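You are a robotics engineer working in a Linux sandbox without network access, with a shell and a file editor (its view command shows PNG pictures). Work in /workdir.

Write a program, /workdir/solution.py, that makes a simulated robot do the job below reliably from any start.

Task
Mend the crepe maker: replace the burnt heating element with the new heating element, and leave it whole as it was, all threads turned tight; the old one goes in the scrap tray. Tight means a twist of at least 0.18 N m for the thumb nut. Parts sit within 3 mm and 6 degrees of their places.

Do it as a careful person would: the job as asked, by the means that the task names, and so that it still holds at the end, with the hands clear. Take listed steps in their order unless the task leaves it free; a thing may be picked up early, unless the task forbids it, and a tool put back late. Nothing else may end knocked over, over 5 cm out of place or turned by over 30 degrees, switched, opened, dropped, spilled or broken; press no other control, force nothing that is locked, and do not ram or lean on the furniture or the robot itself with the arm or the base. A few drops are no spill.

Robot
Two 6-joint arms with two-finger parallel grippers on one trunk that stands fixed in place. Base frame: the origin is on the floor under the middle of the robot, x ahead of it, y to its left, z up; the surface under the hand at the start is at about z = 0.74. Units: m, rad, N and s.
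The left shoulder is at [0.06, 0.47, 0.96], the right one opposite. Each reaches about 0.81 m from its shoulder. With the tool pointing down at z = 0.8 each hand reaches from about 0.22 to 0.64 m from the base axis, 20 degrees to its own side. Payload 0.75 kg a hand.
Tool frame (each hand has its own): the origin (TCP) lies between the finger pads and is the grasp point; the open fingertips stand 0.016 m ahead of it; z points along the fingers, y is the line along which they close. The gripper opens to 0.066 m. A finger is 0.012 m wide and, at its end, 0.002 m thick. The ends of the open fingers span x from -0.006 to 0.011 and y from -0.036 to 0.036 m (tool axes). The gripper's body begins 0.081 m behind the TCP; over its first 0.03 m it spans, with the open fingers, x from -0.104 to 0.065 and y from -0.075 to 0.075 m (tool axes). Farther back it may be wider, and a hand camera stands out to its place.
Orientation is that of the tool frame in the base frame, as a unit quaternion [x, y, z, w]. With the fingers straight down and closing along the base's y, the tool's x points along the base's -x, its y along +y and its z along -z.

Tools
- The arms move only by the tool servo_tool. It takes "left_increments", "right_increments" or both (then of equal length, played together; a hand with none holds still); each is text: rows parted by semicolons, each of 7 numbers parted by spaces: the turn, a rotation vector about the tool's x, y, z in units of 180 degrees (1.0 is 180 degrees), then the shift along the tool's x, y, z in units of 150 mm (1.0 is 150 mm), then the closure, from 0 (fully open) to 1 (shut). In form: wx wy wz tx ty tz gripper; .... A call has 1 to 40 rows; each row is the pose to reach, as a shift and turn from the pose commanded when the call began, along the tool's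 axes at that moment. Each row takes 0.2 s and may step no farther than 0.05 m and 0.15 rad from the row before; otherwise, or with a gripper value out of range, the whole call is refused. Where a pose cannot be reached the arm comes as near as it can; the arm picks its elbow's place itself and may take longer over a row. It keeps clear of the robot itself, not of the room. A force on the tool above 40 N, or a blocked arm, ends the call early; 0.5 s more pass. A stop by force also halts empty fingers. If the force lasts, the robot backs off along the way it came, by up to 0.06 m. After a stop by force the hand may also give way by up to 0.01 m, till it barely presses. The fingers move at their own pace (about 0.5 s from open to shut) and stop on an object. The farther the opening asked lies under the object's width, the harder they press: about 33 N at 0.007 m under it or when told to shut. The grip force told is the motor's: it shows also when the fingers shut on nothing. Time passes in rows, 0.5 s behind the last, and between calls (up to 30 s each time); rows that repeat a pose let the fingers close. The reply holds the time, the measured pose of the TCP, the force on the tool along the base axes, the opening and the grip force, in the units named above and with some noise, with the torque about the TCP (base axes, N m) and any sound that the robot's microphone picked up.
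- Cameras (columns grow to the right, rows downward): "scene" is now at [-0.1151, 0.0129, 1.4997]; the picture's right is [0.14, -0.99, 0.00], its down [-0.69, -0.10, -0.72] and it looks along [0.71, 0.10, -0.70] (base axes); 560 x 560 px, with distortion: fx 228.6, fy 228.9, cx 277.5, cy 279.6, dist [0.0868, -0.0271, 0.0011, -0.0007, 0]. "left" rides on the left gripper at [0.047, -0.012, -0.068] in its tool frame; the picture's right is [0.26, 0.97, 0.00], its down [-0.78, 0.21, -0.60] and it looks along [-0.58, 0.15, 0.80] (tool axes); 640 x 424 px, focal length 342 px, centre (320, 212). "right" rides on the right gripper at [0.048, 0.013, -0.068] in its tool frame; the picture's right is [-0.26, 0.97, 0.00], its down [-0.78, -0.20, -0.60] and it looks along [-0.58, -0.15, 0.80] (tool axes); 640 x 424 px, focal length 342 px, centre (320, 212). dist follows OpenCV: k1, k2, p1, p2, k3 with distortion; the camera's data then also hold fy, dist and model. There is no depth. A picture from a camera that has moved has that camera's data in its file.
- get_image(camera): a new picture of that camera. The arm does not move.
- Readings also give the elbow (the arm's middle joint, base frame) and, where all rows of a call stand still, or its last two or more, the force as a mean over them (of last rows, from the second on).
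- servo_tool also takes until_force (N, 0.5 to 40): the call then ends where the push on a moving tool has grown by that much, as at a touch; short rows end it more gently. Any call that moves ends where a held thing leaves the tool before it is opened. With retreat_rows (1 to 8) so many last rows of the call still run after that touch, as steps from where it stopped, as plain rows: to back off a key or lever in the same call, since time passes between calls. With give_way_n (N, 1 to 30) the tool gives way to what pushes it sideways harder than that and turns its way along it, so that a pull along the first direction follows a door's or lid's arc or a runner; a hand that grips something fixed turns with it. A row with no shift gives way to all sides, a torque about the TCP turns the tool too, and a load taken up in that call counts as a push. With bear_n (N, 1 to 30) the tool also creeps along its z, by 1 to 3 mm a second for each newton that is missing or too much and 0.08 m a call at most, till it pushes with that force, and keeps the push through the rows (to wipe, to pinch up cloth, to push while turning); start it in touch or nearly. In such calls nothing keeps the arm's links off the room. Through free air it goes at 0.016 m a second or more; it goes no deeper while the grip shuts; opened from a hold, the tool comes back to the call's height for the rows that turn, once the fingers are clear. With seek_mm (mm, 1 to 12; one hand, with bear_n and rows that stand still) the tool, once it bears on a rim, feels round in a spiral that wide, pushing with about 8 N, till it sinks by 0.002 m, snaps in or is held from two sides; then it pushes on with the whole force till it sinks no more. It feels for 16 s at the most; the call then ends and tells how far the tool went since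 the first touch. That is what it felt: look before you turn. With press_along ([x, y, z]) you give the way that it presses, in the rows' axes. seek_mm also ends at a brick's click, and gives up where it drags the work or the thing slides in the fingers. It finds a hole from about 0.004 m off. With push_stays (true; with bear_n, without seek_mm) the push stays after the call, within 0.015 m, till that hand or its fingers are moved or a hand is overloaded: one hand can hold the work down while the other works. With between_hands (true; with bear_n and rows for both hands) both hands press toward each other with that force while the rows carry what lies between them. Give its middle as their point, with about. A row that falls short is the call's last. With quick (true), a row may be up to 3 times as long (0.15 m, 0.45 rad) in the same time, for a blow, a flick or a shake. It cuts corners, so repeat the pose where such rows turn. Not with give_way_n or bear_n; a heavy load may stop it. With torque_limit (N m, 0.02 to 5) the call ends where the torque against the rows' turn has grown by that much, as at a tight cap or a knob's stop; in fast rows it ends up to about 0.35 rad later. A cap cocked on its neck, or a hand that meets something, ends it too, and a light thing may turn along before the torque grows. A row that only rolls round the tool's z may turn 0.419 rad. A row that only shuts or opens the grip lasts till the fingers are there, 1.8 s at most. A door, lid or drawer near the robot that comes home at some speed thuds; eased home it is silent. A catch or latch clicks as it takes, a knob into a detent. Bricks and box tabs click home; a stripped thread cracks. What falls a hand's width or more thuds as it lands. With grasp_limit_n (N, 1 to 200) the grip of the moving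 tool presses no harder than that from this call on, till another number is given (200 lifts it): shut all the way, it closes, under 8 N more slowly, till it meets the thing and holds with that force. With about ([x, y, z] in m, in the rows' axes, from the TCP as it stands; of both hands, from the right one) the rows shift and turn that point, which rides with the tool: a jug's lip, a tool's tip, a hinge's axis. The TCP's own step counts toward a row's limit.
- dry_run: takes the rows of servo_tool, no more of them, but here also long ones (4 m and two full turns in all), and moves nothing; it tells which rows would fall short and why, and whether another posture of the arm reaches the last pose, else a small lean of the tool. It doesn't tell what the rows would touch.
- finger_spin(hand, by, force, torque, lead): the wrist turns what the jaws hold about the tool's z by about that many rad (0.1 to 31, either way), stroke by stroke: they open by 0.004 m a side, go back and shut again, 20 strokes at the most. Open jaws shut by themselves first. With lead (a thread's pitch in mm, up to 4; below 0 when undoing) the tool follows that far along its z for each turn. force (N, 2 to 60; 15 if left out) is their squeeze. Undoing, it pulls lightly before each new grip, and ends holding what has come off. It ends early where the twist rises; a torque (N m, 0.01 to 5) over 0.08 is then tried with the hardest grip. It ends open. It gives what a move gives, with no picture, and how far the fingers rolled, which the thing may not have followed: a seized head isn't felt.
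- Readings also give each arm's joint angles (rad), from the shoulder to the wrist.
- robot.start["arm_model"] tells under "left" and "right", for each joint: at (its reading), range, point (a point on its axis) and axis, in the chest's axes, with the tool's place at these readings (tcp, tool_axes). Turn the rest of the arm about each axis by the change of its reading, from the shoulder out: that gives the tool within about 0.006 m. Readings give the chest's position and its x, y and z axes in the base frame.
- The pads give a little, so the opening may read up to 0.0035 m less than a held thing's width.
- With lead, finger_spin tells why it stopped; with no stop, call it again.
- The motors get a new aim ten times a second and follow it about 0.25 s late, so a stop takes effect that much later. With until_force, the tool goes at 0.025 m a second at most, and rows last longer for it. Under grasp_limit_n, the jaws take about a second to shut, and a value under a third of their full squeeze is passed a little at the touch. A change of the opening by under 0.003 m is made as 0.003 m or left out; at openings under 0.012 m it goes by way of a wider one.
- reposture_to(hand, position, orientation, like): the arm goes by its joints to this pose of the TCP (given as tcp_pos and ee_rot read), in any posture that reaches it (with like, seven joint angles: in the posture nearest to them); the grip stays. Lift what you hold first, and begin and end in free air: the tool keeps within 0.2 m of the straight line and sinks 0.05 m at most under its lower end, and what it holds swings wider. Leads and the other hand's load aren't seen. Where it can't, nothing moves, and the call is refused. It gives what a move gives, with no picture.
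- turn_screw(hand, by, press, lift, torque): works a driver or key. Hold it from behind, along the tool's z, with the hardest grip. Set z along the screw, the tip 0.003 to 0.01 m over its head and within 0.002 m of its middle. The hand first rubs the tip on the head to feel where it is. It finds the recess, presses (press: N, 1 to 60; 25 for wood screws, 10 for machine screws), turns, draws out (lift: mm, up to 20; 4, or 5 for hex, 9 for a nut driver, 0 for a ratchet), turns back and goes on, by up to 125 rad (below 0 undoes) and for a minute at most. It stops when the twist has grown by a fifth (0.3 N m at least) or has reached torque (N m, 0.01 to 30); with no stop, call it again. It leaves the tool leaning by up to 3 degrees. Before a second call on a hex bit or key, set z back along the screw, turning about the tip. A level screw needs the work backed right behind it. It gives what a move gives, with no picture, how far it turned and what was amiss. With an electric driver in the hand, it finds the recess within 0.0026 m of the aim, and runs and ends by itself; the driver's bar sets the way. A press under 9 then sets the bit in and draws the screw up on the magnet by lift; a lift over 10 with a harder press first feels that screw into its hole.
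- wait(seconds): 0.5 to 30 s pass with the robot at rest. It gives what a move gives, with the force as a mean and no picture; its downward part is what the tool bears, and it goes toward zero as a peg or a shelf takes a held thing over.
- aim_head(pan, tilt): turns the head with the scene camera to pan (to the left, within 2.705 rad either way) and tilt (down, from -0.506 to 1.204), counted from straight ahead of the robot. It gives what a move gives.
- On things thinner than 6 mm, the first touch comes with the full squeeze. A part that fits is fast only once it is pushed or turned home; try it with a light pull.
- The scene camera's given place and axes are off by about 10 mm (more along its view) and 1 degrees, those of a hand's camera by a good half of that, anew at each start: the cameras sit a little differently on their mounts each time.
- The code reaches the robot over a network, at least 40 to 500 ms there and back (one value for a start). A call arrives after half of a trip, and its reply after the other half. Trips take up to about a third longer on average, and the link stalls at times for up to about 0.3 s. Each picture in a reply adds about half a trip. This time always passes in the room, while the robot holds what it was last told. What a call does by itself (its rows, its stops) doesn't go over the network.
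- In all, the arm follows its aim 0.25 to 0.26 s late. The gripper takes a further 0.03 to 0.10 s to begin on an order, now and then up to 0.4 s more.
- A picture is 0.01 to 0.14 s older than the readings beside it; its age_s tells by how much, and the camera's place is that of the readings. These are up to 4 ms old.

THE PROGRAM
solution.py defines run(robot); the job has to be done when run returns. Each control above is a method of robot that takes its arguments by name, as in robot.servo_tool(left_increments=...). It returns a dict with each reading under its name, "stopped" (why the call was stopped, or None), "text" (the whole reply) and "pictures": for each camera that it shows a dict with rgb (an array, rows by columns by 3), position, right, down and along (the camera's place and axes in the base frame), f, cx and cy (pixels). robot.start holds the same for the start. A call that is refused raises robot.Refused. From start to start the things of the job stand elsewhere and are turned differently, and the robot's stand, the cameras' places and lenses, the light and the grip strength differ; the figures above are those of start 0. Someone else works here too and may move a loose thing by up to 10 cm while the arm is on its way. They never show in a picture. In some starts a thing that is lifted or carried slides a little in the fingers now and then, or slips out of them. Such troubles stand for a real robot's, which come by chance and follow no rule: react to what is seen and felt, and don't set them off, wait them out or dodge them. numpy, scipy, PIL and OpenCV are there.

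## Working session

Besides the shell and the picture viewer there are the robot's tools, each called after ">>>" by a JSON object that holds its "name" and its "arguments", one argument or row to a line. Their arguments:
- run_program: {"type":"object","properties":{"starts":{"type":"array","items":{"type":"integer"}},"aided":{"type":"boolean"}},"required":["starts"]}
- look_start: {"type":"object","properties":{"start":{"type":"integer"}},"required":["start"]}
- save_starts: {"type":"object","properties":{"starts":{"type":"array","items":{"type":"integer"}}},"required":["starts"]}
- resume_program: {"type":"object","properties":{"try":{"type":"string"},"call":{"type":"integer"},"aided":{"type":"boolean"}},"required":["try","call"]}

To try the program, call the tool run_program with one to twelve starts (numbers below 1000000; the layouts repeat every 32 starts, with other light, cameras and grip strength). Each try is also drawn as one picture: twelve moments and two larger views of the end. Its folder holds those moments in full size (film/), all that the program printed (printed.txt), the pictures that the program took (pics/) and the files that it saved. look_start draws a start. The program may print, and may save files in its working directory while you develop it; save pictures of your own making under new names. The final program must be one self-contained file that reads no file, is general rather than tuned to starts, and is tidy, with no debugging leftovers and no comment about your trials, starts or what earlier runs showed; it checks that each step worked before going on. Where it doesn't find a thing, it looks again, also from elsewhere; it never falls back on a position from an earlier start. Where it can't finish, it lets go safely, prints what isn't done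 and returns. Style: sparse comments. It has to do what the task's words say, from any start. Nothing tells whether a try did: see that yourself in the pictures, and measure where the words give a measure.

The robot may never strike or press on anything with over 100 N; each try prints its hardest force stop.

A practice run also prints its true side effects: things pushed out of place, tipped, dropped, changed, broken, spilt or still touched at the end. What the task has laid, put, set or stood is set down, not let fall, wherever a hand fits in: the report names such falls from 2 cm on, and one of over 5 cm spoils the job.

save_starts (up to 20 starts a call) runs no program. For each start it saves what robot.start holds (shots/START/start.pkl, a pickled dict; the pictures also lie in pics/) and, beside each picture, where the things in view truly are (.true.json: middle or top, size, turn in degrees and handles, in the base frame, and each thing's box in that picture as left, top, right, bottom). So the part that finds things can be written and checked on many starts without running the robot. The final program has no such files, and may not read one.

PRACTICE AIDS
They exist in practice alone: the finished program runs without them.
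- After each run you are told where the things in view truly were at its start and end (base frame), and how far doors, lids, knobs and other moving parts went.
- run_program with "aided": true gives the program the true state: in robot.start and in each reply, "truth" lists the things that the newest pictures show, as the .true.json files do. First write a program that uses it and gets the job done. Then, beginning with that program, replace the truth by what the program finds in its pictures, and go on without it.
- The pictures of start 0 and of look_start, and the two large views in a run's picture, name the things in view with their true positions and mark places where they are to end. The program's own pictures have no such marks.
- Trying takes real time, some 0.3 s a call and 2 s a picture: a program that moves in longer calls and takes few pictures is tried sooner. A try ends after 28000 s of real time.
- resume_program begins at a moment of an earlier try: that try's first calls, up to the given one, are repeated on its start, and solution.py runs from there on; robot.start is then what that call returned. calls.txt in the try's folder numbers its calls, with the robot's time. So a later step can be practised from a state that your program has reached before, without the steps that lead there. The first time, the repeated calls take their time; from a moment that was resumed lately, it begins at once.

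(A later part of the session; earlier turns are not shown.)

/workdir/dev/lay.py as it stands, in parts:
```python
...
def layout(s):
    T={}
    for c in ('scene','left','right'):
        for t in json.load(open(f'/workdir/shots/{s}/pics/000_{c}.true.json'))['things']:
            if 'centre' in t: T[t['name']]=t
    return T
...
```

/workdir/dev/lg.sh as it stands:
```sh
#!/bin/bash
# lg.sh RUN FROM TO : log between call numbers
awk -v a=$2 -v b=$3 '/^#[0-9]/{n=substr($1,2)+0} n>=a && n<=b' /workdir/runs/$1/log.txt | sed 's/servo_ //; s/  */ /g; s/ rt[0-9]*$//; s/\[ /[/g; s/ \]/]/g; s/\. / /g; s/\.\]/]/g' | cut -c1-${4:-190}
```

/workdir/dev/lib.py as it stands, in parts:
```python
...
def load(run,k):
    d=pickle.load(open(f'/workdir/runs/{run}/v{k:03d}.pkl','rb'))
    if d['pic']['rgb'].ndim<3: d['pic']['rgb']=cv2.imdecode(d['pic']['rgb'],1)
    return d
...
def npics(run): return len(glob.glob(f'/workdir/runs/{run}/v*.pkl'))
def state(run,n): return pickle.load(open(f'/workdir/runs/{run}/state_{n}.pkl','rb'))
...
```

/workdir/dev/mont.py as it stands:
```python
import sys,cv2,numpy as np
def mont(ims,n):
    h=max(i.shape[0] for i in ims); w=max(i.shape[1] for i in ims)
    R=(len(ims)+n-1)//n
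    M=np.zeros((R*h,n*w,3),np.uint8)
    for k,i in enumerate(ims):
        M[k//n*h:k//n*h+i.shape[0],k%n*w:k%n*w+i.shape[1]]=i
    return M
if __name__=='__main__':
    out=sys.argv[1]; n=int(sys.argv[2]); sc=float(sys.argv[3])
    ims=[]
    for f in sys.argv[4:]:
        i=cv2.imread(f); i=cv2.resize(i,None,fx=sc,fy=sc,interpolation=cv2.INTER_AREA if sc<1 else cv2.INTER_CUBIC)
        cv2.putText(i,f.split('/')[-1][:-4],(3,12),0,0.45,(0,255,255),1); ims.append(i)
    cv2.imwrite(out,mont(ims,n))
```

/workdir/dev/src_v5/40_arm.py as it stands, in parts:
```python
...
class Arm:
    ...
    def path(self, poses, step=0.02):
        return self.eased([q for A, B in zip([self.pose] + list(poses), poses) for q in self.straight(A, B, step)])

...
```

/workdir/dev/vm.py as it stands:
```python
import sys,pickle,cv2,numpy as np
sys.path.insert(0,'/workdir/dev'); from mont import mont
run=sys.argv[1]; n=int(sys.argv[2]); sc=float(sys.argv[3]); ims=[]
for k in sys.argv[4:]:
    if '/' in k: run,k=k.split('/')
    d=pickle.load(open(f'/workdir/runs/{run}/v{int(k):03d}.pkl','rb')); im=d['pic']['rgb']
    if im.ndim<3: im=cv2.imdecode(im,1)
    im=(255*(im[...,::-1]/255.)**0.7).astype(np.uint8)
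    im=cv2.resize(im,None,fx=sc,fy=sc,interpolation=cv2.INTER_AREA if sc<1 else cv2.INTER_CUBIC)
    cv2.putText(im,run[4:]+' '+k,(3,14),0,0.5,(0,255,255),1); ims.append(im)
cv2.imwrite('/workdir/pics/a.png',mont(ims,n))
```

```bash
cd /workdir/dev; ./lg.sh 017_start86 12 20 200; cat sim.py
```

```text
#12 16.4 left=16 right=16 L[198.1 694 985.3] F[3.1, 3.0, 0.6] T[0.09, 0.02, 0.12] op 66.0/0 R[200.8 -697.6 986.5] F[3.9, -4.0, 1.6] T[-0.06, 0.04, -0.08] op 66.0/0
#13 pic 5 scene
scene maker 0.89 339 [465.8 126.9 737.8 0.6 0.2 -87.5]
table: maker 0.89 335 [0.1 -0 -2.1 0.3 0.5 -0]
#14 24.8 left=27 L[399.8 171.1 1073] F[-7.0, 7.7, -5.5] T[-0.06, -0.09, -0.07] op 66.0/0
#15 pic 6 left
maker 0.95 825 84 [0.5 -3.2 -0 0 -0 0.3] [0 0 -0 0 -0 -0]
#16 29.6 left=9 L[459.5 157.9 1020.9] F[-10.1, 6.3, -3.4] T[0.07, 0.07, 0.07] op 66.0/0
#17 pic 7 left
maker 0.98 444 84 [0.3 1.3 -0 0 -0 -0.3] [-0.1 -0.2 0.1 -0.2 -0.1 -0.1]
#18 34.7 left=14 L[447.4 217.5 967.2] F[8.4, -6.2, 1.4] T[0.08, 0.04, -0.12] op 66.0/0
#19 pic 8 left
maker 0.98 558 12 [0.1 0.2 -0 -0 -0 0.1] [0.1 -0.1 0 0 -0.1 -0]
table: maker 0.88 332 [-1.6 2.9 -1 0.4 0.5 -0.1]
table [0.225 -0.585] [1.095 0.79] [array([325., -150., 740., 0., 0., 165]), array([540., -225., 740., 0., 0., 0])]
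STATE 1 call 19 rt 87
** !! draw the maker within reach: there is no room to work on the maker (call 19)
#20 40.5 left=2 right=2 L[447.7 218.1 967.3] F[3.1, -2.6, -1.2] T[0.03, -0.07, 0.06] op 66.0/0 R[200.6 -696 986.3] F[1.0, 0.8, -1.6] T[-0.07, 0.06, -0.11] op 66.0/0
** !! draw the maker within reach: there is no room to work on the maker (call 20)
"""Kinematic stand-in: runs solution.py against an ideal robot. usage: sim.py START [DROP_CHANCE SEED]"""
import sys,os,pickle,json,numpy as np,types,time
from scipy.spatial.transform import Rotation as Rot
start=int(sys.argv[1]); CH=float(sys.argv[2]) if len(sys.argv)>2 else 0; rng=np.random.default_rng([start,int(sys.argv[3]) if len(sys.argv)>3 else 0])
os.makedirs(f'/tmp/sim_start{start}',exist_ok=True); os.chdir(f'/tmp/sim_start{start}')
for f in os.listdir('.'): os.remove(f)
S=types.ModuleType('s'); exec(compile(open('/workdir/solution.py').read(),'solution.py','exec'),S.__dict__)
sys.path.insert(0,'/workdir/dev'); from lay import layout
from numpy import pi
tf,inv,up,rx,ry,rz,flat,apply,norm,TABLE=S.tf,S.inv,S.up,S.rx,S.ry,S.rz,S.flat,S.apply,S.norm,S.TABLE
class Refused(Exception): pass
J=[None]; L=layout(start)
tr=lambda n:flat(*L[n]['centre'][:2],TABLE,np.radians(L[n]['yaw']))
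TB=pickle.load(open('/workdir/dev/tables.pkl','rb'))[start]
W={}; HELD={}; DROPS=[]
def true(p):
    for h,(q,rel) in HELD.items():
        if q is p: return r.T[h]@rel
    return W[p] if p in W else J[0].seat(p)
def lower(p,P):
    j=J[0]; things=[(S.HOUSING,j.rig.anchor)]+[(q.shape,true(q)) for q in j.parts[:-1] if q is not p]
    P=up(TABLE-p.shape.cloud(P)[:,2].min())@P
    while min(s.distance(p.shape.cloud(inv(T)@P)).min() for s,T in things)<0: P=up(.001)@P
    return P
def settle(p,P,thrown=False):
    j=J[0]; c=apply(P,p.middle); d=c-apply(j.seat(p),p.middle)
    if not thrown and norm(d[:2])<(.005 if d[2]>-.004 else .04) and d[2]<.016: W.pop(p,None); return
    t=S.tilt_of(P); b=np.arctan2(P[1,2],P[0,2])
    if thrown: c=c+np.r_[rng.normal(0,.025 if p.shape is S.NUT else .012,2),0]; c[:2]=np.clip(c[:2],j.table.low+.02,j.table.high-.02)
    if p.shape is S.NUT:
        t=rng.choice([0,.8,pi/2,pi/2,pi]) if thrown else 0 if t<.58 else .8 if t<1.1 else pi/2 if t<2.04 else pi
        A=rz(rng.uniform(0,7) if thrown else b)@ry(t)
    else:
        A=rz(np.arctan2(P[1,0],P[0,0])+thrown*rng.normal(0,.25))@rx(pi/2*(p.shape is S.BAR and (rng.random()<.5 if thrown else abs(P[2,1])>.89)))
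    Q=lower(p,tf(c)@A@tf(-p.middle))
    if p.shape is not S.NUT and p.shape.cloud(Q)[:,2].min()>TABLE+.01 and thrown:
        Q=min((lower(p,tf(c)@tf(w=a*np.array([np.cos(k),np.sin(k),0]))@A@tf(-p.middle)) for a in(0,.15,.3,.45) for k in np.arange(8)*pi/4),key=lambda Q:apply(Q,p.middle)[2])
    W[p]=Q
    if thrown: DROPS.append(p.name); S.log('DROP',p.name,np.round(apply(inv(j.rig.anchor)@Q,p.middle)*1e3),'tilt %.0f'%np.degrees(S.tilt_of(Q)))
class Robot:
    Refused=Refused
    def __init__(s):
        s.start=pickle.load(open(f'/workdir/shots/{start}/start.pkl','rb')); s.start['truth']=list(L.values())
        s.T={h:tf(s.start[h+'_tcp_pos'],Rot.from_quat(s.start[h+'_ee_rot']).as_rotvec()) for h in S.SIDE}; s.op={h:.066 for h in S.SIDE}; s.t=0; s.C=dict(s.T); s.rows=0; s.F=0
    def reply(s,**k):
        r=dict(s.start); r.update(text='',stopped=None,clock=s.t); r.update(k)
        for h in S.SIDE:
            r[h+'_tcp_pos']=list(s.T[h][:3,3]); r[h+'_ee_rot']=list(Rot.from_matrix(s.T[h][:3,:3]).as_quat()); r[h+'_opening']=s.op[h]; r[h+'_force']=[0,0,s.F]
            r[h+'_joint angles']=list(np.insert(S.inverse(S.SIDE[h],s.T[h]),2,0)); r[h+'_wrist_torque']=[0,0,0.5*(s.op[h]<.03)]
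        return r
    def shut(s,h):
        j=J[0]; p=apply(s.T[h],S.PAD); c=[(norm(apply(j.rig.anchor,(g*.13,0,.1))-p),.0355,None) for g in(-1,1) if j.plate.fitted and .05<s.op[h]<.06]
        for part in j.parts[:-1]:
            P=true(part); w=part.span(inv(P)@s.T[h])
            c+=[(norm(apply(P,part.spot*(g,1,1)+(x,0,0))-p),w,part) for g in(-1,1) for x in((0,.03,-.03,.065,-.065) if part is j.bar else(0,))]
        d,w,part=min(c,key=lambda c:c[0])
        if d>.014: return 0
        if part: HELD[h]=part,inv(s.T[h])@true(part)
        return w
    def drop(s,h,thrown=False):
        if h in HELD:
            p=HELD[h][0]; P=true(p); del HELD[h]
            if not HELD: settle(p,P,thrown)
    def servo_tool(s,**k):
        n=0; stopped='torque' if 'torque_limit' in k else None; s.F=0
        for h in S.SIDE:
            if h+'_increments' not in k: continue
            rows=[np.array(r.split(),float) for r in k[h+'_increments'].split(';')]; A=s.C[h]; B=A; qr=S.inverse(S.SIDE[h],s.T[h]); n=len(rows); q0=S.inverse(S.SIDE[h],A)
            assert n<=40
            if 'torque_limit' in k: rows=rows[:5]
            slip=h in HELD and n>7 and all(r[6]==1 for r in rows) and max(norm(r[3:6]) for r in rows)>.5 and DROPS.count(HELD[h][0].name)<2 and rng.random()<CH
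            if slip: rows=rows[:1+int(rng.random()**1.5*n)]; stopped='left the tool'
            for r in rows:
                C=A@tf(r[3:6]*.15,r[:3]*pi); d=S.twist(inv(B)@C); B=C; q=S.inverse(S.SIDE[h],C)
                assert norm(d[:3])<=.05 and (norm(d[3:])<=.15 or (norm(d[3:5])<.003 and abs(d[5])<.419)),(h,d)
                assert np.all(q>S.LOW-.1) and np.all(q<S.HIGH+.1) and np.abs(q-q0).max()<.6,(h,q,q0); q0=q; qr=np.clip(qr,q-S.FRICTION*.9,q+S.FRICTION*.9)
                s.C[h]=B; s.T[h]=S.forward(S.SIDE[h],qr-getattr(J[0].rig,h).sag(qr)); o=.066*(1-r[6])
                if o>.001: s.drop(h); s.op[h]=o
                elif h not in HELD and s.op[h]>.001 and abs(s.op[h]-.0355)>1e-6: s.op[h]=s.shut(h)
            if slip: s.drop(h,True); s.op[h]=0
            if stopped and 'tool' in stopped: s.C[h]=s.T[h]
            if h in HELD and HELD[h][0] is J[0].plate and len(HELD)==1 and (lower(J[0].plate,true(J[0].plate))-true(J[0].plate))[2,3]>0: s.F=12
        s.t+=.2*n+.7; s.rows+=n
        return s.reply(stopped=stopped)
    def get_image(s,camera):
        p=dict(s.start['pictures'][camera])
        if camera in S.SIDE:
            C=s.T[camera]@S.MOUNT[camera]; p.update(position=C[:3,3],right=C[:3,0],down=C[:3,1],along=C[:3,2]); p['rgb']=p['rgb'][:40,:40]
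        return s.reply(pictures={camera:p})
    def wait(s,seconds): s.t+=seconds; return s.reply()
    def aim_head(s,**k): return s.reply()
_find=S.find
def find(pic,shape,T,*a,**k):
    if pic.w==560 and J[0].home is None: return _find(pic,shape,T,*a,**k)
    ps=[p for p in J[0].parts if p.shape is shape]
    if ps:
        p=min(ps,key=lambda p:norm(apply(true(p)-T,p.middle))); P=true(p)
        if shape is S.NUT: P=tf(apply(P,p.middle))@tf(w=Rot.align_vectors([P[:3,2]],[T[:3,2]])[0].as_rotvec())@tf(w=S.rotvec(T))@tf(-p.middle)
        elif shape is not S.ELEMENT: P=min((P@tf(p.middle)@t@tf(-p.middle) for t in(np.eye(4),rz(pi),rx(pi),ry(pi))),key=lambda Q:norm(S.rotvec(inv(Q)@T)))
        if norm(apply(P-T,p.middle))>.025 or norm(S.rotvec(inv(P)@T))>.4: return S.Fit(inv(pic.pose)@T,np.eye(6),.2,20.)
        T=P
    return S.Fit(inv(pic.pose)@T,np.eye(6)*1e6,1.,200.)
S.find=find
def scan(pic,shape,poses,size,*a,**k):
    if pic.w==560: return [tr('crepe maker housing')]
    return [true(p) for p in J[0].parts if shape in(p.shape,S.CORES.get(p.shape)) and np.abs(apply(true(p)-poses[0],p.middle)[:2]).max()<size]
S.scan=scan; S.spin=lambda pic,shape,core,T:T; S.in_view=lambda *a:1; S.Picture.blank=lambda *a:None
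S.Arm.find_mount=lambda s:True
def rt(s,pic):
    if s.home is None: s.rig.anchor=tr('crepe maker housing')
    t=S.Table.__new__(S.Table); vars(t).update(TB['table']); t.tray=TB['tray']; t.rings=lambda:[S.levelled(W[p],p.middle) for p in(s.new,s.old) if p in W]; return t
S.Job.read_table=rt
S.dump_state=lambda j,k:S.log('STATE',k,S.NCALL,r.t)
S.say=lambda *a:(S.log('**',*a),print(start,*a) if str(a[0]).startswith(('!!','Trace')) and 'slipped' not in a[0] else 0)
_init=S.Job.__init__
def init(s,r):
    _init(s,r); J[0]=s; W[s.new]=flat(*TB['new'][:2,3],TABLE,S.yaw_of(TB['new'])); W[s.tray]=TB['tray']
S.Job.__init__=init
t0=time.time(); r=Robot(); S.run(r); print(start,'left out:',[p.name for p in W if p not in(J[0].old,J[0].tray)],round(r.t),'s',S.NCALL,S.NPIC,len(DROPS),'drops','cpu %.0f'%(time.time()-t0))
if os.environ.get('POST'): exec(open(os.environ['POST']).read())
```

View /workdir/runs/017_start86/film.png

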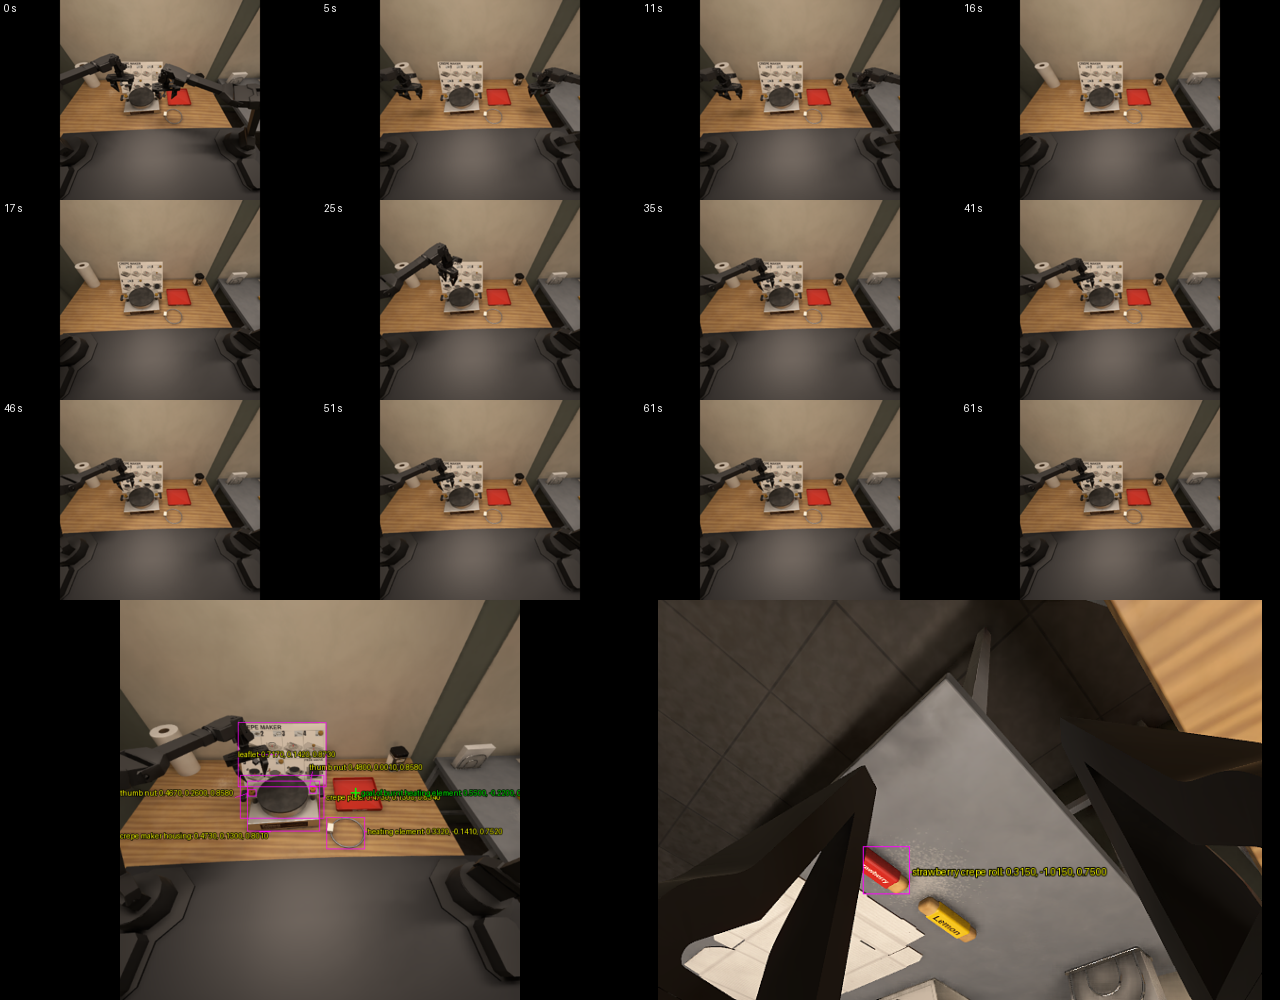

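```bash
cd /workdir/dev; cat lay.py; cat tab2.py | head -40; python3 - <<'E'
from lib import *
from lay import layout
TB=pickle.load(open('tables.pkl','rb'))
for s in range(32):
    L=layout(s); print(s,TB[s]['table']['low'],TB[s]['table']['high'][1].round(3),np.round(TB[s]['tray'][:2,3],3),[L[n]['centre'][:2] for n in L if 'scrap' in n][:1],np.round(L['crepe maker housing']['centre'][:2],3))
for run in sorted(os.path.basename(p) for p in glob.glob('/workdir/runs/01[567]_*')):
    if os.path.exists(f'/workdir/runs/{run}/state_1.pkl'):
        st=state(run,1); s=int(run.split('start')[1]); print(run,s%32,st['table']['low'],st['table']['high'][1].round(3),np.round(st['parts']['scrap tray']['pose'][:2,3],3),np.round(st['home'][:2,3],3))
E
```

```text
import json,numpy as np,cv2,pickle
def layout(s):
    T={}
    for c in ('scene','left','right'):
        for t in json.load(open(f'/workdir/shots/{s}/pics/000_{c}.true.json'))['things']:
            if 'centre' in t: T[t['name']]=t
    return T
if __name__=='__main__':
    ims=[]
    for s in range(32):
        T=layout(s); im=np.full((200,380,3),255,np.uint8)
        P=lambda p:(int(190-p[1]*260),int(235-p[0]*260))
        for sd in (1,-1): cv2.circle(im,P((.06,.47*sd)),int(.58*260),(200,200,200),1)
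        cv2.line(im,P((.25,1)),P((.25,-1)),(0,120,200),1)
        for n,col in (('crepe maker housing',(0,0,0)),('crepe plate',(120,120,120)),('heating element',(255,0,0)),('scrap tray',(0,0,255)),('leaflet',(0,160,0))):
            if n not in T: continue
            t=T[n]; a=np.radians(t['yaw']); R=np.array([[np.cos(a),-np.sin(a)],[np.sin(a),np.cos(a)]])
            c=np.array([(-1,-1),(1,-1),(1,1),(-1,1)])*np.array(t['size'][:2])/2@R.T+t['centre'][:2]
            cv2.polylines(im,[np.array([P(p) for p in c])],True,col,1)
        cv2.putText(im,str(s),(3,14),0,.5,(0,0,0),1); cv2.rectangle(im,(0,0),(379,199),(0,0,0)); ims.append(im)
    cv2.imwrite('pics/a.png',np.vstack([np.hstack(ims[i:i+4]) for i in range(0,32,4)]))
from lib import *
from lay import layout
def top_view(pic,z=TABLE,cell=0.004):
    x,y=np.meshgrid(np.arange(1.1,0.1,-cell),np.arange(1.0,-1.0,-cell),indexing='ij')
    uv=pic.pixel(np.dstack([x,y,0*x+z]))
    return x,y,pic.sample(uv,pic.rgb),pic.usable(uv)
ims=[]
for s in range(32):
    st=pickle.load(open(f'/workdir/shots/{s}/start.pkl','rb')); pic=Picture(st['pictures']['scene'])
    x,y,im,ok=top_view(pic)
    f=cv2.GaussianBlur(im.astype(np.float32),(0,0),1)+3
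    warm=np.log(f[...,0]/f[...,2]); gr=np.log(f[...,0]/f[...,1])
    T=layout(s); 
    im=(255*(im[...,::-1]/255.)**0.7).astype(np.uint8)
    for g in np.arange(.2,1.0,.1): cv2.line(im,(0,int((1.1-g)/.004)),(8,int((1.1-g)/.004)),(0,255,255))
    for g in np.arange(-.9,1.0,.1): cv2.line(im,(int((1-g)/.004),240),(int((1-g)/.004),250),(0,255,255))
    cv2.putText(im,str(s),(10,14),0,.5,(0,255,255)); ims.append(im)
    h=T['crepe maker housing']; 
    print(s,h['centre'][:2],h['yaw'],[ (T[n]['centre'][:2],T[n]['yaw']) if n in T else None for n in('heating element','scrap tray','leaflet')],np.round(pic.pose[:3,3],2), [k for k in T if k not in('crepe maker housing','heating element','scrap tray','leaflet','thumb nut','crepe plate')])
cv2.imwrite('/workdir/pics/a.png',mont(ims,4))
0 [ 0.245 -0.56 ] 0.855 [ 0.6  -0.17] [[0.6, -0.17]] [0.451 0.2  ]
1 [ 0.3 -0.7] 0.7 [ 0.65 -0.32] [] [0.485 0.096]
2 [ 0.245 -0.555] 0.845 [ 0.6  -0.17] [[0.6, -0.17]] [0.465 0.277]
3 [ 0.25 -0.65] 0.75 [ 0.6  -0.27] [] [0.476 0.076]
4 [ 0.3  -0.63] 0.74 [ 0.65 -0.27] [] [0.491 0.162]
5 [ 0.245 -0.555] 0.86 [ 0.6  -0.17] [[0.6, -0.17]] [0.464 0.188]
6 [ 0.295 -0.65 ] 0.745 [ 0.65 -0.27] [[0.65, -0.27]] [0.5   0.137]
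7 [ 0.35 -0.69] 0.7 [ 0.7  -0.32] [] [0.566 0.249]
8 [ 0.245 -0.645] 0.75 [ 0.6  -0.27] [[0.6, -0.27]] [0.454 0.227]
9 [ 0.245 -0.7  ] 0.71 [ 0.6  -0.32] [[0.6, -0.32]] [0.494 0.075]
10 [ 0.25 -0.69] 0.68 [ 0.6  -0.32] [[0.6, -0.32]] [0.48  0.059]
11 [ 0.29 -0.61] 0.81 [ 0.65 -0.27] [] [0.561 0.291]
12 [ 0.255 -0.715] 0.65 [ 0.6  -0.37] [] [0.438 0.115]
13 [ 0.25  -0.775] 0.63 [ 0.6  -0.42] [] [0.427 0.055]
14 [ 0.245 -0.645] 0.755 [ 0.6  -0.27] [[0.6, -0.27]] [0.469 0.214]
15 [ 0.3  -0.67] 0.72 [ 0.65 -0.32] [] [0.531 0.15 ]
16 [ 0.3  -0.76] 0.635 [ 0.65 -0.42] [] [0.496 0.118]
17 [ 0.295 -0.69 ] 0.705 [ 0.65 -0.32] [] [0.51  0.134]
18 [ 0.25  -0.635] 0.75 [ 0.479 -0.107] [[0.479, -0.107]] [0.478 0.224]
19 [ 0.245 -0.595] 0.8 [ 0.6  -0.22] [[0.6, -0.22]] [0.466 0.19 ]
20 [ 0.245 -0.64 ] 0.75 [ 0.6  -0.27] [[0.6, -0.27]] [0.423 0.142]
21 [ 0.345 -0.65 ] 0.745 [ 0.7  -0.27] [] [0.54  0.158]
22 [ 0.235 -0.605] 0.79 [ 0.6  -0.27] [] [0.473 0.13 ]
23 [ 0.245 -0.555] 0.865 [ 0.6  -0.17] [[0.6, -0.17]] [0.421 0.274]
24 [ 0.295 -0.65 ] 0.74 [ 0.65 -0.27] [] [0.51  0.249]
25 [ 0.245 -0.66 ] 0.75 [ 0.6  -0.27] [[0.6, -0.27]] [0.453 0.203]
26 [ 0.24  -0.775] 0.655 [ 0.6  -0.42] [] [0.499 0.112]
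27 [ 0.245 -0.645] 0.75 [ 0.6  -0.27] [[0.6, -0.27]] [0.455 0.15 ]
28 [ 0.25  -0.535] 0.855 [ 0.6  -0.17] [[0.6, -0.17]] [0.487 0.236]
29 [ 0.24  -0.615] 0.8 [ 0.6  -0.22] [[0.6, -0.22]] [0.46  0.209]
30 [ 0.25 -0.58] 0.8 [ 0.6  -0.22] [[0.6, -0.22]] [0.437 0.224]
31 [ 0.35  -0.525] 0.85 [ 0.7  -0.17] [] [0.555 0.282]
015_start32 0 [ 0.265 -0.515] 0.845 [ 0.61 -0.16] [0.46  0.203]
015_start34 2 [ 0.245 -0.535] 0.875 [ 0.61  -0.165] [0.469 0.287]
015_start35 3 [ 0.24  -0.655] 0.745 [ 0.605 -0.28 ] [0.47  0.076]
015_start39 7 [ 0.35 -0.66] 0.715 [ 0.7   -0.305] [0.566 0.26 ]
015_start41 9 [ 0.26  -0.685] 0.68 [ 0.62 -0.32] [0.502 0.077]
015_start44 12 [ 0.255 -0.75 ] 0.64 [ 0.615 -0.38 ] [0.444 0.117]
015_start45 13 [ 0.25 -0.73] 0.655 [ 0.61 -0.37] [0.432 0.058]
015_start48 16 [ 0.295 -0.745] 0.645 [ 0.645 -0.38 ] [0.493 0.113]
015_start50 18 [ 0.245 -0.65 ] 0.76 [ 0.48 -0.11] [0.479 0.226]
015_start53 21 [ 0.35 -0.64] 0.77 [ 0.72  -0.265] [0.547 0.173]
015_start58 26 [ 0.255 -0.72 ] 0.66 [ 0.615 -0.36 ] [0.507 0.122]
015_start62 30 [ 0.25 -0.58] 0.79 [ 0.59 -0.22] [0.436 0.218]
016_start65 1 [ 0.3   -0.665] 0.715 [ 0.65  -0.305] [0.485 0.109]
016_start68 4 [ 0.305 -0.65 ] 0.735 [ 0.67 -0.28] [0.497 0.159]
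016_start69 5 [ 0.235 -0.55 ] 0.835 [ 0.59  -0.175] [0.45 0.18]
016_start70 6 [ 0.295 -0.665] 0.735 [ 0.65  -0.295] [0.496 0.123]
017_start101 5 [ 0.235 -0.55 ] 0.845 [ 0.58  -0.185] [0.449 0.179]
017_start74 10 [ 0.25  -0.695] 0.7 [ 0.61 -0.33] [0.488 0.058]
017_start75 11 [ 0.295 -0.625] 0.795 [ 0.655 -0.25 ] [0.562 0.28 ]
017_start78 14 [ 0.255 -0.645] 0.75 [ 0.62 -0.28] [0.477 0.213]
017_start82 18 [ 0.245 -0.625] 0.755 [ 0.48 -0.1 ] [0.475 0.228]
017_start83 19 [ 0.25  -0.595] 0.8 [ 0.595 -0.23 ] [0.466 0.188]
017_start85 21 [ 0.345 -0.645] 0.765 [ 0.72 -0.27] [0.544 0.168]
017_start86 22 [ 0.225 -0.585] 0.79 [ 0.54  -0.225] [0.464 0.126]
017_start89 25 [ 0.25  -0.625] 0.755 [ 0.615 -0.255] [0.455 0.217]
017_start91 27 [ 0.25 -0.64] 0.765 [ 0.6  -0.28] [0.458 0.15 ]
017_start95 31 [ 0.35 -0.54] 0.87 [ 0.71 -0.17] [0.565 0.29 ]
017_start97 1 [ 0.3  -0.67] 0.72 [ 0.655 -0.31 ] [0.488 0.111]
```

```bash
cd /workdir/dev; ./lg.sh 017_start91 224 249 220; python3 - <<'E'
from lib import *
print([(k,load('017_start91',k)['call']) for k in range(76,npics('017_start91')+1)])
E
```

```text
#224 483.8 left=2 L[303.5 232.7 833.6] F[-2.1, 1.5, -8.4] T[-0.14, 0.1, -0.04] op 25.9/34
** pull 12 [-2.1, 1.5, -8.4] [0.4 -0.4 1]
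#225 484.9 left=2 L[303.5 232.5 838.3] F[-3.7, 2.4, -10.5] T[0.13, 0.18, -0.05] op 25.9/33
** pull 20 [-3.7, 2.4, -10.5] [0.4 -0.6 5.6]
#226 486.4 left=4 L[303.2 233.5 867] F[0.4, 0.7, -6.2] T[-0.11, 0.04, -0.02] op 25.9/33
#227 487.8 left=4 L[302.2 234.9 884.4] F[0.2, -0.8, -6.1] T[-0.11, 0.01, -0.05] op 25.9/33
#228 pic 74 left
load 0.85 348 18 [0.9 -0.4 -1.7 -0.8 -0.3 -0.3] tilt 1.0
maker 0.94 255 12 [0 0.1 -0 0 0 -0] [0.7 0.6 -1.1 0.7 -0.7 0.2]
#229 492.2 left=20 L[548.5 412.3 925.4] F[1.8, 0.2, 0.4] T[0.0, 0.05, 0.04] op 0.0/24 stopped in row 14 (left hand): the held thing left the tool; the commanded pose is now the measured one heard: thud | stopped in row 1
** !! pull the burnt element out: the burnt element has slipped out of the fingers (call 229)
#230 493.2 left=2 right=2 L[548.4 412.3 925.4] F[0.9, 0.2, 0.0] T[-0.02, 0.07, 0.01] op 0.0/23 R[200.4 -699.9 991.4] F[-1.6, 1.4, -0.5] T[0.0, -0.04, 0.08] op 65.8/0
#231 496.1 left=11 L[533.1 403 969.3] F[0.3, 0.7, -3.7] T[-0.04, -0.09, -0.1] op 66.0/0
#232 pic 75 left
maker 0.00 0 12 [0 0 0 0 0 0] [0.3 -1.2 -0.1 0.1 -0 0.2]
seek burnt element 0.54 217 shown 1.00 gap 3.1 [744 390 807] tilt 63
seek burnt element 0.48 62 shown 0.30 gap -11.2 [666 288 807] tilt 68
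seek burnt element 0.44 185 shown 1.00 gap 3.2 [742 365 808] tilt 65
seek burnt element 0.43 185 shown 1.00 gap 12.4 [716 367 833] tilt 61
seek burnt element 0.41 174 shown 0.91 gap 29.8 [750 326 851] tilt 62
seek burnt element 0.41 181 shown 1.00 gap 25.0 [698 431 830] tilt 65
seek burnt element 0.38 148 shown 1.00 gap -4.1 [744 400 805] tilt 64
seek burnt element 0.38 153 shown 1.00 gap 2.9 [747 451 807] tilt 63
seek burnt element 0.38 173 shown 1.00 gap 16.9 [706 435 823] tilt 66
seek burnt element 0.38 189 shown 1.00 gap -13.3 [713 342 793] tilt 67
seek burnt element 0.34 136 shown 0.90 gap 31.9 [744 324 853] tilt 62
seek burnt element 0.36 176 shown 0.95 gap 44.5 [671 428 850] tilt 65
#233 508.7 left=20 L[200.4 697.2 985.2] F[3.2, 5.0, 0.8] T[-0.1, -0.01, 0.09] op 66.0/0
#234 pic 76 scene
table: maker 0.92 315 [6.7 -19 -3.4 -0.3 0.1 -0]
table [0.245 -0.65] [1.095 0.75] []
#235 511.9 left=10 L[321.3 577.7 983.5] F[-4.4, -0.6, -2.5] T[-0.05, -0.06, -0.06] op 66.0/0
#236 pic 77 left
maker 0.00 0 12 [0 0 0 0 0 0] [0 0 -0 0 0 0]
seek burnt element 0.85 233 shown 0.45 gap -2.8 [433 498 755] tilt 1
#237 522.6 left=10 L[430.7 459.4 977.9] F[-6.2, 0.7, -1.4] T[0.03, 0.09, -0.1] op 66.0/0
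#238 pic 78 left
maker 0.00 0 12 [0 0 0 0 0 0] [-0 0 -0 0 0 0]
seek burnt element 0.91 394 shown 0.87 gap 0.3 [434 498 759] tilt 4
found burnt element [433.8 497.3 755.2 -2.6 -2.6 11.5]
parks {'burnt element': [625.0, 415.0, -90.0]}
#239 530.0 left=14 L[480.1 432.8 818.5] F[0.7, 0.5, 2.1] T[0.03, 0.1, 0.07] op 43.9/0
#240 pic 79 left
maker 1.00 34 12 [0 0 0 0 0 0] [-1.7 -0 0.2 0.1 0.2 -0.1]
spot burnt element 0.67 434 [0.3 -1.3 -9.1 -2.2 -0.7 0.7]
** !! pull the burnt element out: the burnt element is not where it was (call 240)
#241 532.2 left=2 right=2 L[480.2 432.1 817.5] F[-1.6, 0.3, -0.1] T[-0.01, 0.07, -0.12] op 43.9/0 R[201.6 -700.5 991.2] F[-2.1, 2.8, 0.2] T[0.06, 0.05, 0.04] op 65.8/0
#242 534.6 left=9 L[494 436.9 923.8] F[0.8, -0.7, -4.1] T[-0.04, -0.15, -0.06] op 43.9/0
#243 537.6 left=12 L[395.2 475.2 980.9] F[6.6, -0.1, 0.8] T[-0.02, 0.12, 0.11] op 66.0/0
#244 pic 80 left
maker 0.83 138 12 [-0.2 -0.8 -0.1 -0 -0 0.1] [-0.5 -0.8 -2.7 -0.3 0.8 -0.3]
seek burnt element 0.82 407 shown 0.89 gap 2.1 [433 497 761] tilt 7
#245 548.1 left=8 L[427.7 457.5 983.9] F[-6.5, -0.4, -1.8] T[0.05, 0.06, -0.11] op 66.0/0
#246 pic 81 left
maker 0.00 0 12 [0 0 0 0 0 0] [-0 0 -0 0 0 0]
seek burnt element 0.93 413 shown 0.86 gap -0.3 [433 496 759] tilt 4
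found burnt element [432.8 495.9 754.8 -2.7 -2.4 11.2]
parks {'burnt element': [625.0, 415.0, -90.0]}
#247 555.7 left=14 L[483 432.5 818] F[-1.5, 0.2, 2.6] T[-0.02, 0.11, 0.1] op 43.9/0
#248 pic 82 left
maker 1.00 33 12 [0 0 0 0 0 0] [-0.5 -0 0.3 0.1 0.2 -0.1]
spot burnt element 0.60 376 [0.6 -0.8 -10.6 -0.7 -0.2 0.7]
** !! pull the burnt element out: the burnt element is not where it was (call 248)
#249 557.7 left=2 right=2 L[482.6 432.5 817.9] F[0.7, -0.5, -0.8] T[0.03, 0.02, -0.06] op 43.9/0 R[202.1 -701 991.5] F[-1.1, 2.4, -0.5] T[0.0, -0.01, 0.09] op 65.8/0
[(76, 234), (77, 236), (78, 238), (79, 240), (80, 244), (81, 246), (82, 248), (83, 252), (84, 254), (85, 256), (86, 260), (87, 262), (88, 264), (89, 268), (90, 270), (91, 272), (92, 274)]
```

```bash
cd /workdir/dev; python3 vm.py 017_start91 3 0.8 78 79 82 81 017_start75/78 79; ./lg.sh 017_start85 575 640 170 | grep -v -E '^#.*(left|right)=|^maker|^seek.* 0\.[0-5]'
```

```text
#575 pic 197 right
seek scrap tray 0.81 267 shown 0.95 gap -10.0 [709 -266 744] tilt 1
found scrap tray [709.4 -265.8 732.7 0 0 90.5]
** in tray [0.9528 0.1995 0.0046]
#578 pic 198 left
spot burnt element 0.94 483 [-1.1 -0.2 1.9 0.4 0.3 -0]
#583 pic 199 left
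load 0.85 282 18 [-0.5 1.3 0.8 0.8 0.2 0.2] tilt 1.3
#585 pic 200 left
load 0.92 307 18 [-0.2 0 0.1 0.1 0.1 0.2] tilt 2.1
#589 pic 201 left
spot burnt element 0.93 426 [-3.7 7.5 -1.5 0.5 0.4 0.5]
#593 pic 202 right
seek scrap tray 0.83 271 shown 0.94 gap -18.8 [713 -262 738] tilt 2
found scrap tray [712.8 -261.6 727.1 0 0 90.4]
** in tray [0.2774 0.3171 0.011]
#595 pic 203 right
spot burnt element 0.99 371 [4 0.3 0.3 -0.7 -0.2 0.4]
#601 pic 204 right
load 0.83 264 18 [-1.3 0.4 -0.6 -0.3 -0.8 0.5] tilt 1.7
#603 pic 205 right
load 0.86 292 18 [1.2 -1.2 -3.5 -2.2 0.5 -0.8] tilt 3.3
#607 pic 206 right
spot burnt element 0.96 245 [-7.9 -1.3 10.9 -0.5 0.1 1.2]
** !! lay the burnt element in the scrap tray: the burnt element does not lie inside the tray (call 607)
#611 pic 207 right
seek scrap tray 0.97 288 shown 0.87 gap -9.3 [710 -266 743] tilt 1
found scrap tray [710 -266.1 732.2 0 0 90.6]
** in tray [0.0788 0.0877 0.0105]
STATE 16 call 611 rt 4106
slide [451.9 227.4 739.2 -0.1 -0 -90.9] [543.9 168.1 740 -0 -0 -65.9]
#614 pic 208 left
** tow left -1 180 [-12 -5 6] [-11.5, 22.0, -0.5] 0.0372
#624 pic 209 left
slide [478.2 167.6 739.2 -0 -0.1 -102.2] [543.9 168.1 740 -0 -0 -65.9]
#626 pic 210 left
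** tow left -1 180 [-4 -9 3] [21.1, 0.0, -5.4] 0.0361
#635 pic 211 left
slide [473.7 169.4 739.6 -0 -0.1 -100.5] [543.9 168.1 740 -0 -0 -65.9]
#637 pic 212 left
```

View /workdir/pics/a.png

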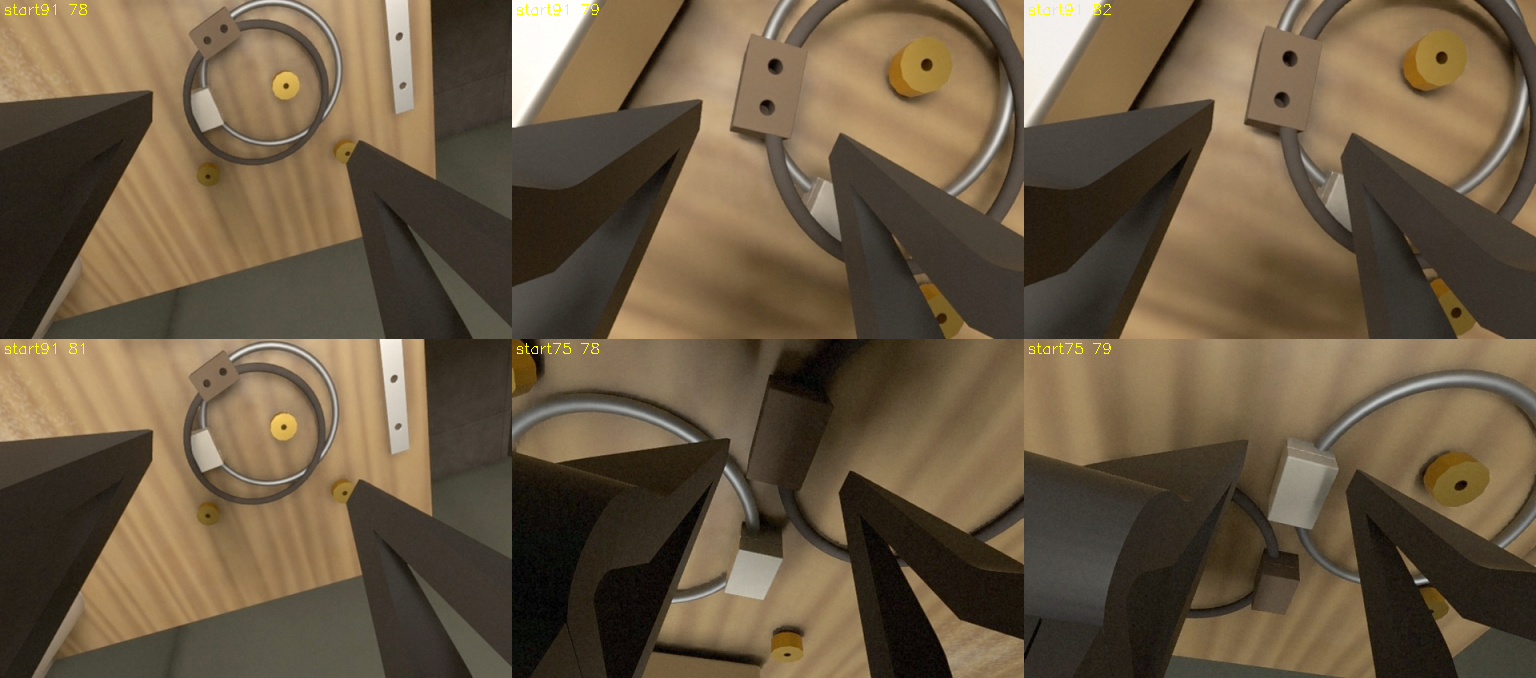

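```bash
cd /workdir/runs; grep -a -c 'left the tool' 0*/log.txt 2>/dev/null | grep -v ':0'; ls -d 0* | tr '\n' ' '; echo; for r in 01[0-7]*; do grep -a -A1 'left the tool' $r/log.txt 2>/dev/null| sed "s/^/$r /; s/F\[.*op/op/" | cut -c1-170; done; for r in 015*; do echo $r $(cat $r/printed.txt | head -3 | cut -c1-120); done
```

```text
010_start20/log.txt:1
011_start8/log.txt:1
015_start32/log.txt:1
015_start34/log.txt:1
015_start35/log.txt:1
015_start39/log.txt:1
015_start41/log.txt:1
015_start44/log.txt:1
015_start48/log.txt:1
015_start53/log.txt:1
016_start65/log.txt:1
016_start68/log.txt:3
017_start101/log.txt:1
017_start91/log.txt:1
002_start1 004_start0 005_start0 006_start0 006_start2 006_start20 006_start23 006_start3 006_start8 007_start0 008_start0 009_start0 010_start20 010_start8 011_start0 011_start13 011_start14 011_start15 011_start17 011_start24 011_start7 011_start8 012_start13 013_start15 014_start14 015_start32 015_start34 015_start35 015_start39 015_start41 015_start44 015_start45 015_start48 015_start50 015_start53 015_start58 015_start62 016_start65 016_start68 016_start69 016_start70 017_start101 017_start74 017_start75 017_start78 017_start82 017_start83 017_start85 017_start86 017_start89 017_start91 017_start95 017_start97 
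010_start20 #95 170.2 servo_ left=16 L[434.1 277.8 882.1] opped in row 8 (left hand): the held thing left the tool; the commanded pose is now the measured one rt843
010_start20 #96 171.1 servo_ left=1 L[432.5 278.8 885.5] op 0.0/26   rt848
011_start8 #126 222.4 servo_ left=15 torque_limit=0.25 L[429.1 357.3 876.4] opped in row 8 (left hand): the held thing left the tool; the commanded pose is now the measur
011_start8 8 False q6 0.34 [0.0, -0.06, -0.14] [-2.7, 2.1, 0.3] [[0.429, 0.357, 0.858, 54.0, 0]]
015_start32 #61 106.5 servo_ right=30 R[ 349.  -174.5  915.2] opped in row 5 (right hand): the held thing left the tool; the commanded pose is now the measured one rt365
015_start32 ** !! lay the new element ready: the new element has slipped out of the fingers (call 61)
015_start34 #300 598.1 servo_ left=19 L[581.2 484.4 799.9] opped in row 1 (left hand): the held thing left the tool; the commanded pose is now the measured one rt2514
015_start34 ** !! screw the inner thumb nut tight: the inner thumb nut has slipped out of the fingers (call 300)
015_start35 #553 1100.2 servo_ left=38 L[293.9 -63.1 781. ] opped in row 38 (left hand): the held thing left the tool; the commanded pose is now the measured one rt4884
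015_start35 ** !! lay the burnt element in the scrap tray: the burnt element has slipped out of the fingers (call 553)
015_start39 #127 233.6 servo_ left=40 L[547.7 249.  929.4] opped in row 24 (left hand): the held thing left the tool; the commanded pose is now the measured one rt1001
015_start39 ** !! lay the new element ready: the new element has slipped out of the fingers (call 127)
015_start41 #24 45.6 servo_ left=16 L[438.3 283.2 867. ] opped in row 13 (left hand): the held thing left the tool; the commanded pose is now the measured one rt172
015_start41 ** tow -1 0 [-22.  63.  -3.] [-3.7, 3.9, -2.8]
015_start44 #80 168.5 servo_ left=38 L[ 319.7 -122.7  914.4] opped in row 5 (left hand): the held thing left the tool; the commanded pose is now the measured one rt552
015_start44 ** !! lay the new element ready: the new element has slipped out of the fingers (call 80)
015_start48 #278 556.4 servo_ left=22 L[579.3 516.5 930.5] opped in row 5 (left hand): the held thing left the tool; the commanded pose is now the measured one rt2500
015_start48 ** !! put the clamp bar back: the clamp bar has slipped out of the fingers (call 278)
015_start53 #101 210.0 servo_ left=3 L[451.2 358.1 912.2] opped in row 3 (left hand): the held thing left the tool; the commanded pose is now the measured one rt872
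015_start53 ** !! take the left thumb nut off: the left thumb nut has slipped out of the fingers (call 101)
016_start65 #69 149.3 servo_ left=40 L[519.  137.7 954.5] opped in row 17 (left hand): the held thing left the tool; the commanded pose is now the measured one rt668
016_start65 ** !! lay the new element ready: the new element has slipped out of the fingers (call 69)
016_start68 #49 118.8 servo_ right=21 R[ 351.  -166.1  910.2] opped in row 5 (right hand): the held thing left the tool; the commanded pose is now the measured one rt517
016_start68 ** !! lay the new element ready: the new element has slipped out of the fingers (call 49)
016_start68 --
016_start68 #260 668.4 servo_ left=17 L[580.9 597.1 785.4] opped in row 17 (left hand): the held thing left the tool; the commanded pose is now the measured one rt2422
016_start68 ** !! take the inner thumb nut off: the inner thumb nut has slipped out of the fingers (call 260)
016_start68 --
016_start68 #395 950.7 servo_ left=18 L[592.5 424.3 912.4] opped in row 5 (left hand): the held thing left the tool; the commanded pose is now the measured one rt3288
016_start68 ** !! put the clamp bar back: the clamp bar has slipped out of the fingers (call 395)
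017_start101 #538 1161.3 servo_ left=36 L[491.3 437.4 919.5] opped in row 5 (left hand): the held thing left the tool; the commanded pose is now the measured one rt3978
017_start101 ** !! lay the burnt element in the scrap tray: the burnt element has slipped out of the fingers (call 538)
017_start91 #229 492.2 servo_ left=20 L[548.5 412.3 925.4] opped in row 14 (left hand): the held thing left the tool; the commanded pose is now the measured one rt1599
017_start91 ** !! pull the burnt element out: the burnt element has slipped out of the fingers (call 229)
015_start32 !! lay the new element ready: the fingers missed the new element (call 47) !! lay the new element ready: the new element has slipped out of the fingers (call 61)
015_start34 !! screw the inner thumb nut tight: the inner thumb nut has slipped out of the fingers (call 300) !! screw the inner thumb nut tight: the inner thumb nut cannot be found (call 327)
015_start35 !! screw the inner thumb nut tight: the inner thumb nut is not where it lay (call 321) !! lay the burnt element in the scrap tray: the burnt element has slipped out of the fingers (call 553) !! slide the maker back: the maker is not where it was expected (call 587)
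015_start39 !! lay the new element ready: the new element is not where it lay (call 102) !! lay the new element ready: the new element has slipped out of the fingers (call 127)
015_start41 !! slide the maker back: the maker is not where it was expected (call 576) !! slide the maker back: the maker is not where it was expected (call 580)
015_start44 !! lay the new element ready: the new element is not where it lay (call 53) !! lay the new element ready: the new element has slipped out of the fingers (call 80)
015_start45 !! lay the new element ready: the fingers missed the new element (call 71) !! lay the new element ready: the new element is not where it lay (call 80)
015_start48 !! put the clamp bar back: the clamp bar has slipped out of the fingers (call 278) !! put the clamp bar back: the clamp bar cannot be brought to its place (call 292)
015_start50 !! draw the maker within reach: there is no room to lay the parts aside (call 33) !! draw the maker within reach: there is no room to lay the parts aside (call 35)
015_start53 !! take the left thumb nut off: the left thumb nut has slipped out of the fingers (call 101) !! take the left thumb nut off: the left thumb nut cannot be found (call 124)
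015_start58 !! put the plate back: the plate is not where it was expected (call 386) !! put the plate back: the maker is not where it was expected (call 424)
015_start62 !! lay the new element ready: the new element is not where it lay (call 30) end 520 1007.9 4567
```

```bash
cd /workdir/dev; ./lg.sh 017_start101 536 560 200 | grep -v -E '^maker|^seek.* 0\.[0-5]'; ./lg.sh 017_start85 612 684 200 | grep -E 'slide|tow|stopped'
```

```text
#536 1158.2 left=3 L[493.1 437.7 789.2] F[-0.7, 0.5, -6.2] T[-0.02, -0.13, 0.01] op 25.8/32
#537 pic 189 left
load 0.87 328 18 [-0.2 -1.3 -0.7 -0.4 -0.6 -0.3] tilt 0.5
#538 1161.3 left=36 L[491.3 437.4 919.5] F[3.1, -0.6, 1.3] T[-0.02, 0.07, -0.04] op 0.0/26 stopped in row 5 (left hand): the held thing left the tool; the commanded pose is now the measured one stoppe
** !! lay the burnt element in the scrap tray: the burnt element has slipped out of the fingers (call 538)
#539 1162.6 left=2 right=2 L[491.3 437.4 919.4] F[1.5, 0.4, -0.2] T[-0.02, 0.06, -0.01] op 0.0/26 R[199.1 -695.7 977.8] F[-2.7, 2.9, -0.6] T[-0.07, -0.06, 0.02] op 65.7/0
#540 1164.0 left=3 L[489.6 436.6 945.5] F[-0.1, -0.4, -4.4] T[0.07, -0.05, 0.06] op 0.0/26
#541 1169.0 left=21 L[200.1 697.3 988] F[4.4, 4.3, 0.3] T[-0.14, 0.0, 0.09] op 0.0/26
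#542 1175.7 right=29 R[517.2 -198.2 959.4] F[-8.7, -5.9, -1.8] T[0.04, 0.06, 0.11] op 65.7/0
#543 pic 190 right
seek scrap tray 0.97 215 shown 0.62 gap -17.2 [598 -169 740] tilt 2
found scrap tray [598.4 -168.6 728.7 0 0 1.5]
#544 1183.9 right=28 R[200.3 -696.7 980.2] F[4.0, -3.4, 1.1] T[-0.1, 0.02, -0.1] op 65.7/0
#545 1187.5 left=14 L[381.9 464.2 971.9] F[-5.9, 1.0, -2.2] T[0.03, 0.0, -0.11] op 66.1/0
#546 pic 191 left
#547 1197.5 left=8 L[421.9 438.3 960.6] F[-6.2, 1.2, -1.5] T[0.05, 0.11, -0.14] op 66.1/0
#548 pic 192 left
found burnt element [435.6 478 739.9 0 0 60.4]
** in tray [0.2218 0.7264 0.0112]
#549 1204.5 left=10 L[503.9 443.1 810.9] F[2.1, 0.1, 2.3] T[0.03, 0.12, 0.0] op 44.1/0
#550 pic 193 left
spot burnt element 0.96 459 [-1.3 -0.9 -0.9 -0.3 -0.6 0.3]
#551 1206.8 left=4 L[501.2 440 764.6] F[-5.0, 0.9, 3.0] T[-0.02, -0.06, 0.03] op 44.1/0
#552 1207.8 left=1 L[502.3 439.4 764.5] F[2.3, -1.7, -3.3] T[0.01, -0.01, 0.09] op 44.1/0
#553 1208.8 left=1 L[501.7 441.9 764.6] F[1.7, -0.3, -4.0] T[-0.02, -0.03, -0.04] op 44.1/0
#554 1210.5 left=1 L[502.2 442.7 765.3] F[4.7, -0.4, -0.1] T[0.05, 0.01, -0.01] op 25.8/33
#555 1211.8 left=3 L[501.6 443.3 792.3] F[-0.3, 0.5, -5.9] T[-0.05, -0.16, -0.07] op 25.8/34
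#556 pic 194 left
load 0.79 303 18 [0.7 0.2 -0.4 -0.3 -0.6 0.2] tilt 0.6
#557 1220.8 left=37 L[305.6 -26.2 775.2] F[0.7, 0.8, 1.7] T[0.09, 0.01, -0.07] op 25.5/33
#558 pic 195 left
load 0.89 310 18 [-0.4 0 -5.7 0.2 1.3 0.1] tilt 3.3
#559 1223.0 left=3 L[309.1 -27.2 771.6] F[-3.4, 6.1, 1.9] T[-0.17, -0.2, 0.13] op 25.5/34
#560 1224.6 left=1 L[309.2 -27.2 771.5] F[-3.6, 6.1, 1.6] T[-0.08, 0.01, 0.06] op 43.3/0
** tow left -1 180 [-12 -5 6] [-11.5, 22.0, -0.5] 0.0372
slide [478.2 167.6 739.2 -0 -0.1 -102.2] [543.9 168.1 740 -0 -0 -65.9]
** tow left -1 180 [-4 -9 3] [21.1, 0.0, -5.4] 0.0361
slide [473.7 169.4 739.6 -0 -0.1 -100.5] [543.9 168.1 740 -0 -0 -65.9]
** tow left 1 146 [5 17 4] [-17.7, -2.9, -0.9] 0.0372
slide [525.1 158.8 740 -0.1 -0 -79.6] [543.9 168.1 740 -0 -0 -65.9]
** tow left 1 146 [8 19 5] [-23.5, 5.9, 1.6] 0.0361
slide [537.3 153.3 740 -0 -0 -74.5] [543.9 168.1 740 -0 -0 -65.9]
** tow left -1 180 [3 6 2] [22.9, -14.4, -7.0] 0.0361
slide [529.4 157.8 739.9 -0 -0 -71.8] [543.9 168.1 740 -0 -0 -65.9]
** tow left 1 146 [6 13 4] [-29.2, 14.5, 3.5] 0.0361
slide [535.3 157.3 739.9 -0 -0 -69.7] [543.9 168.1 740 -0 -0 -65.9]
```

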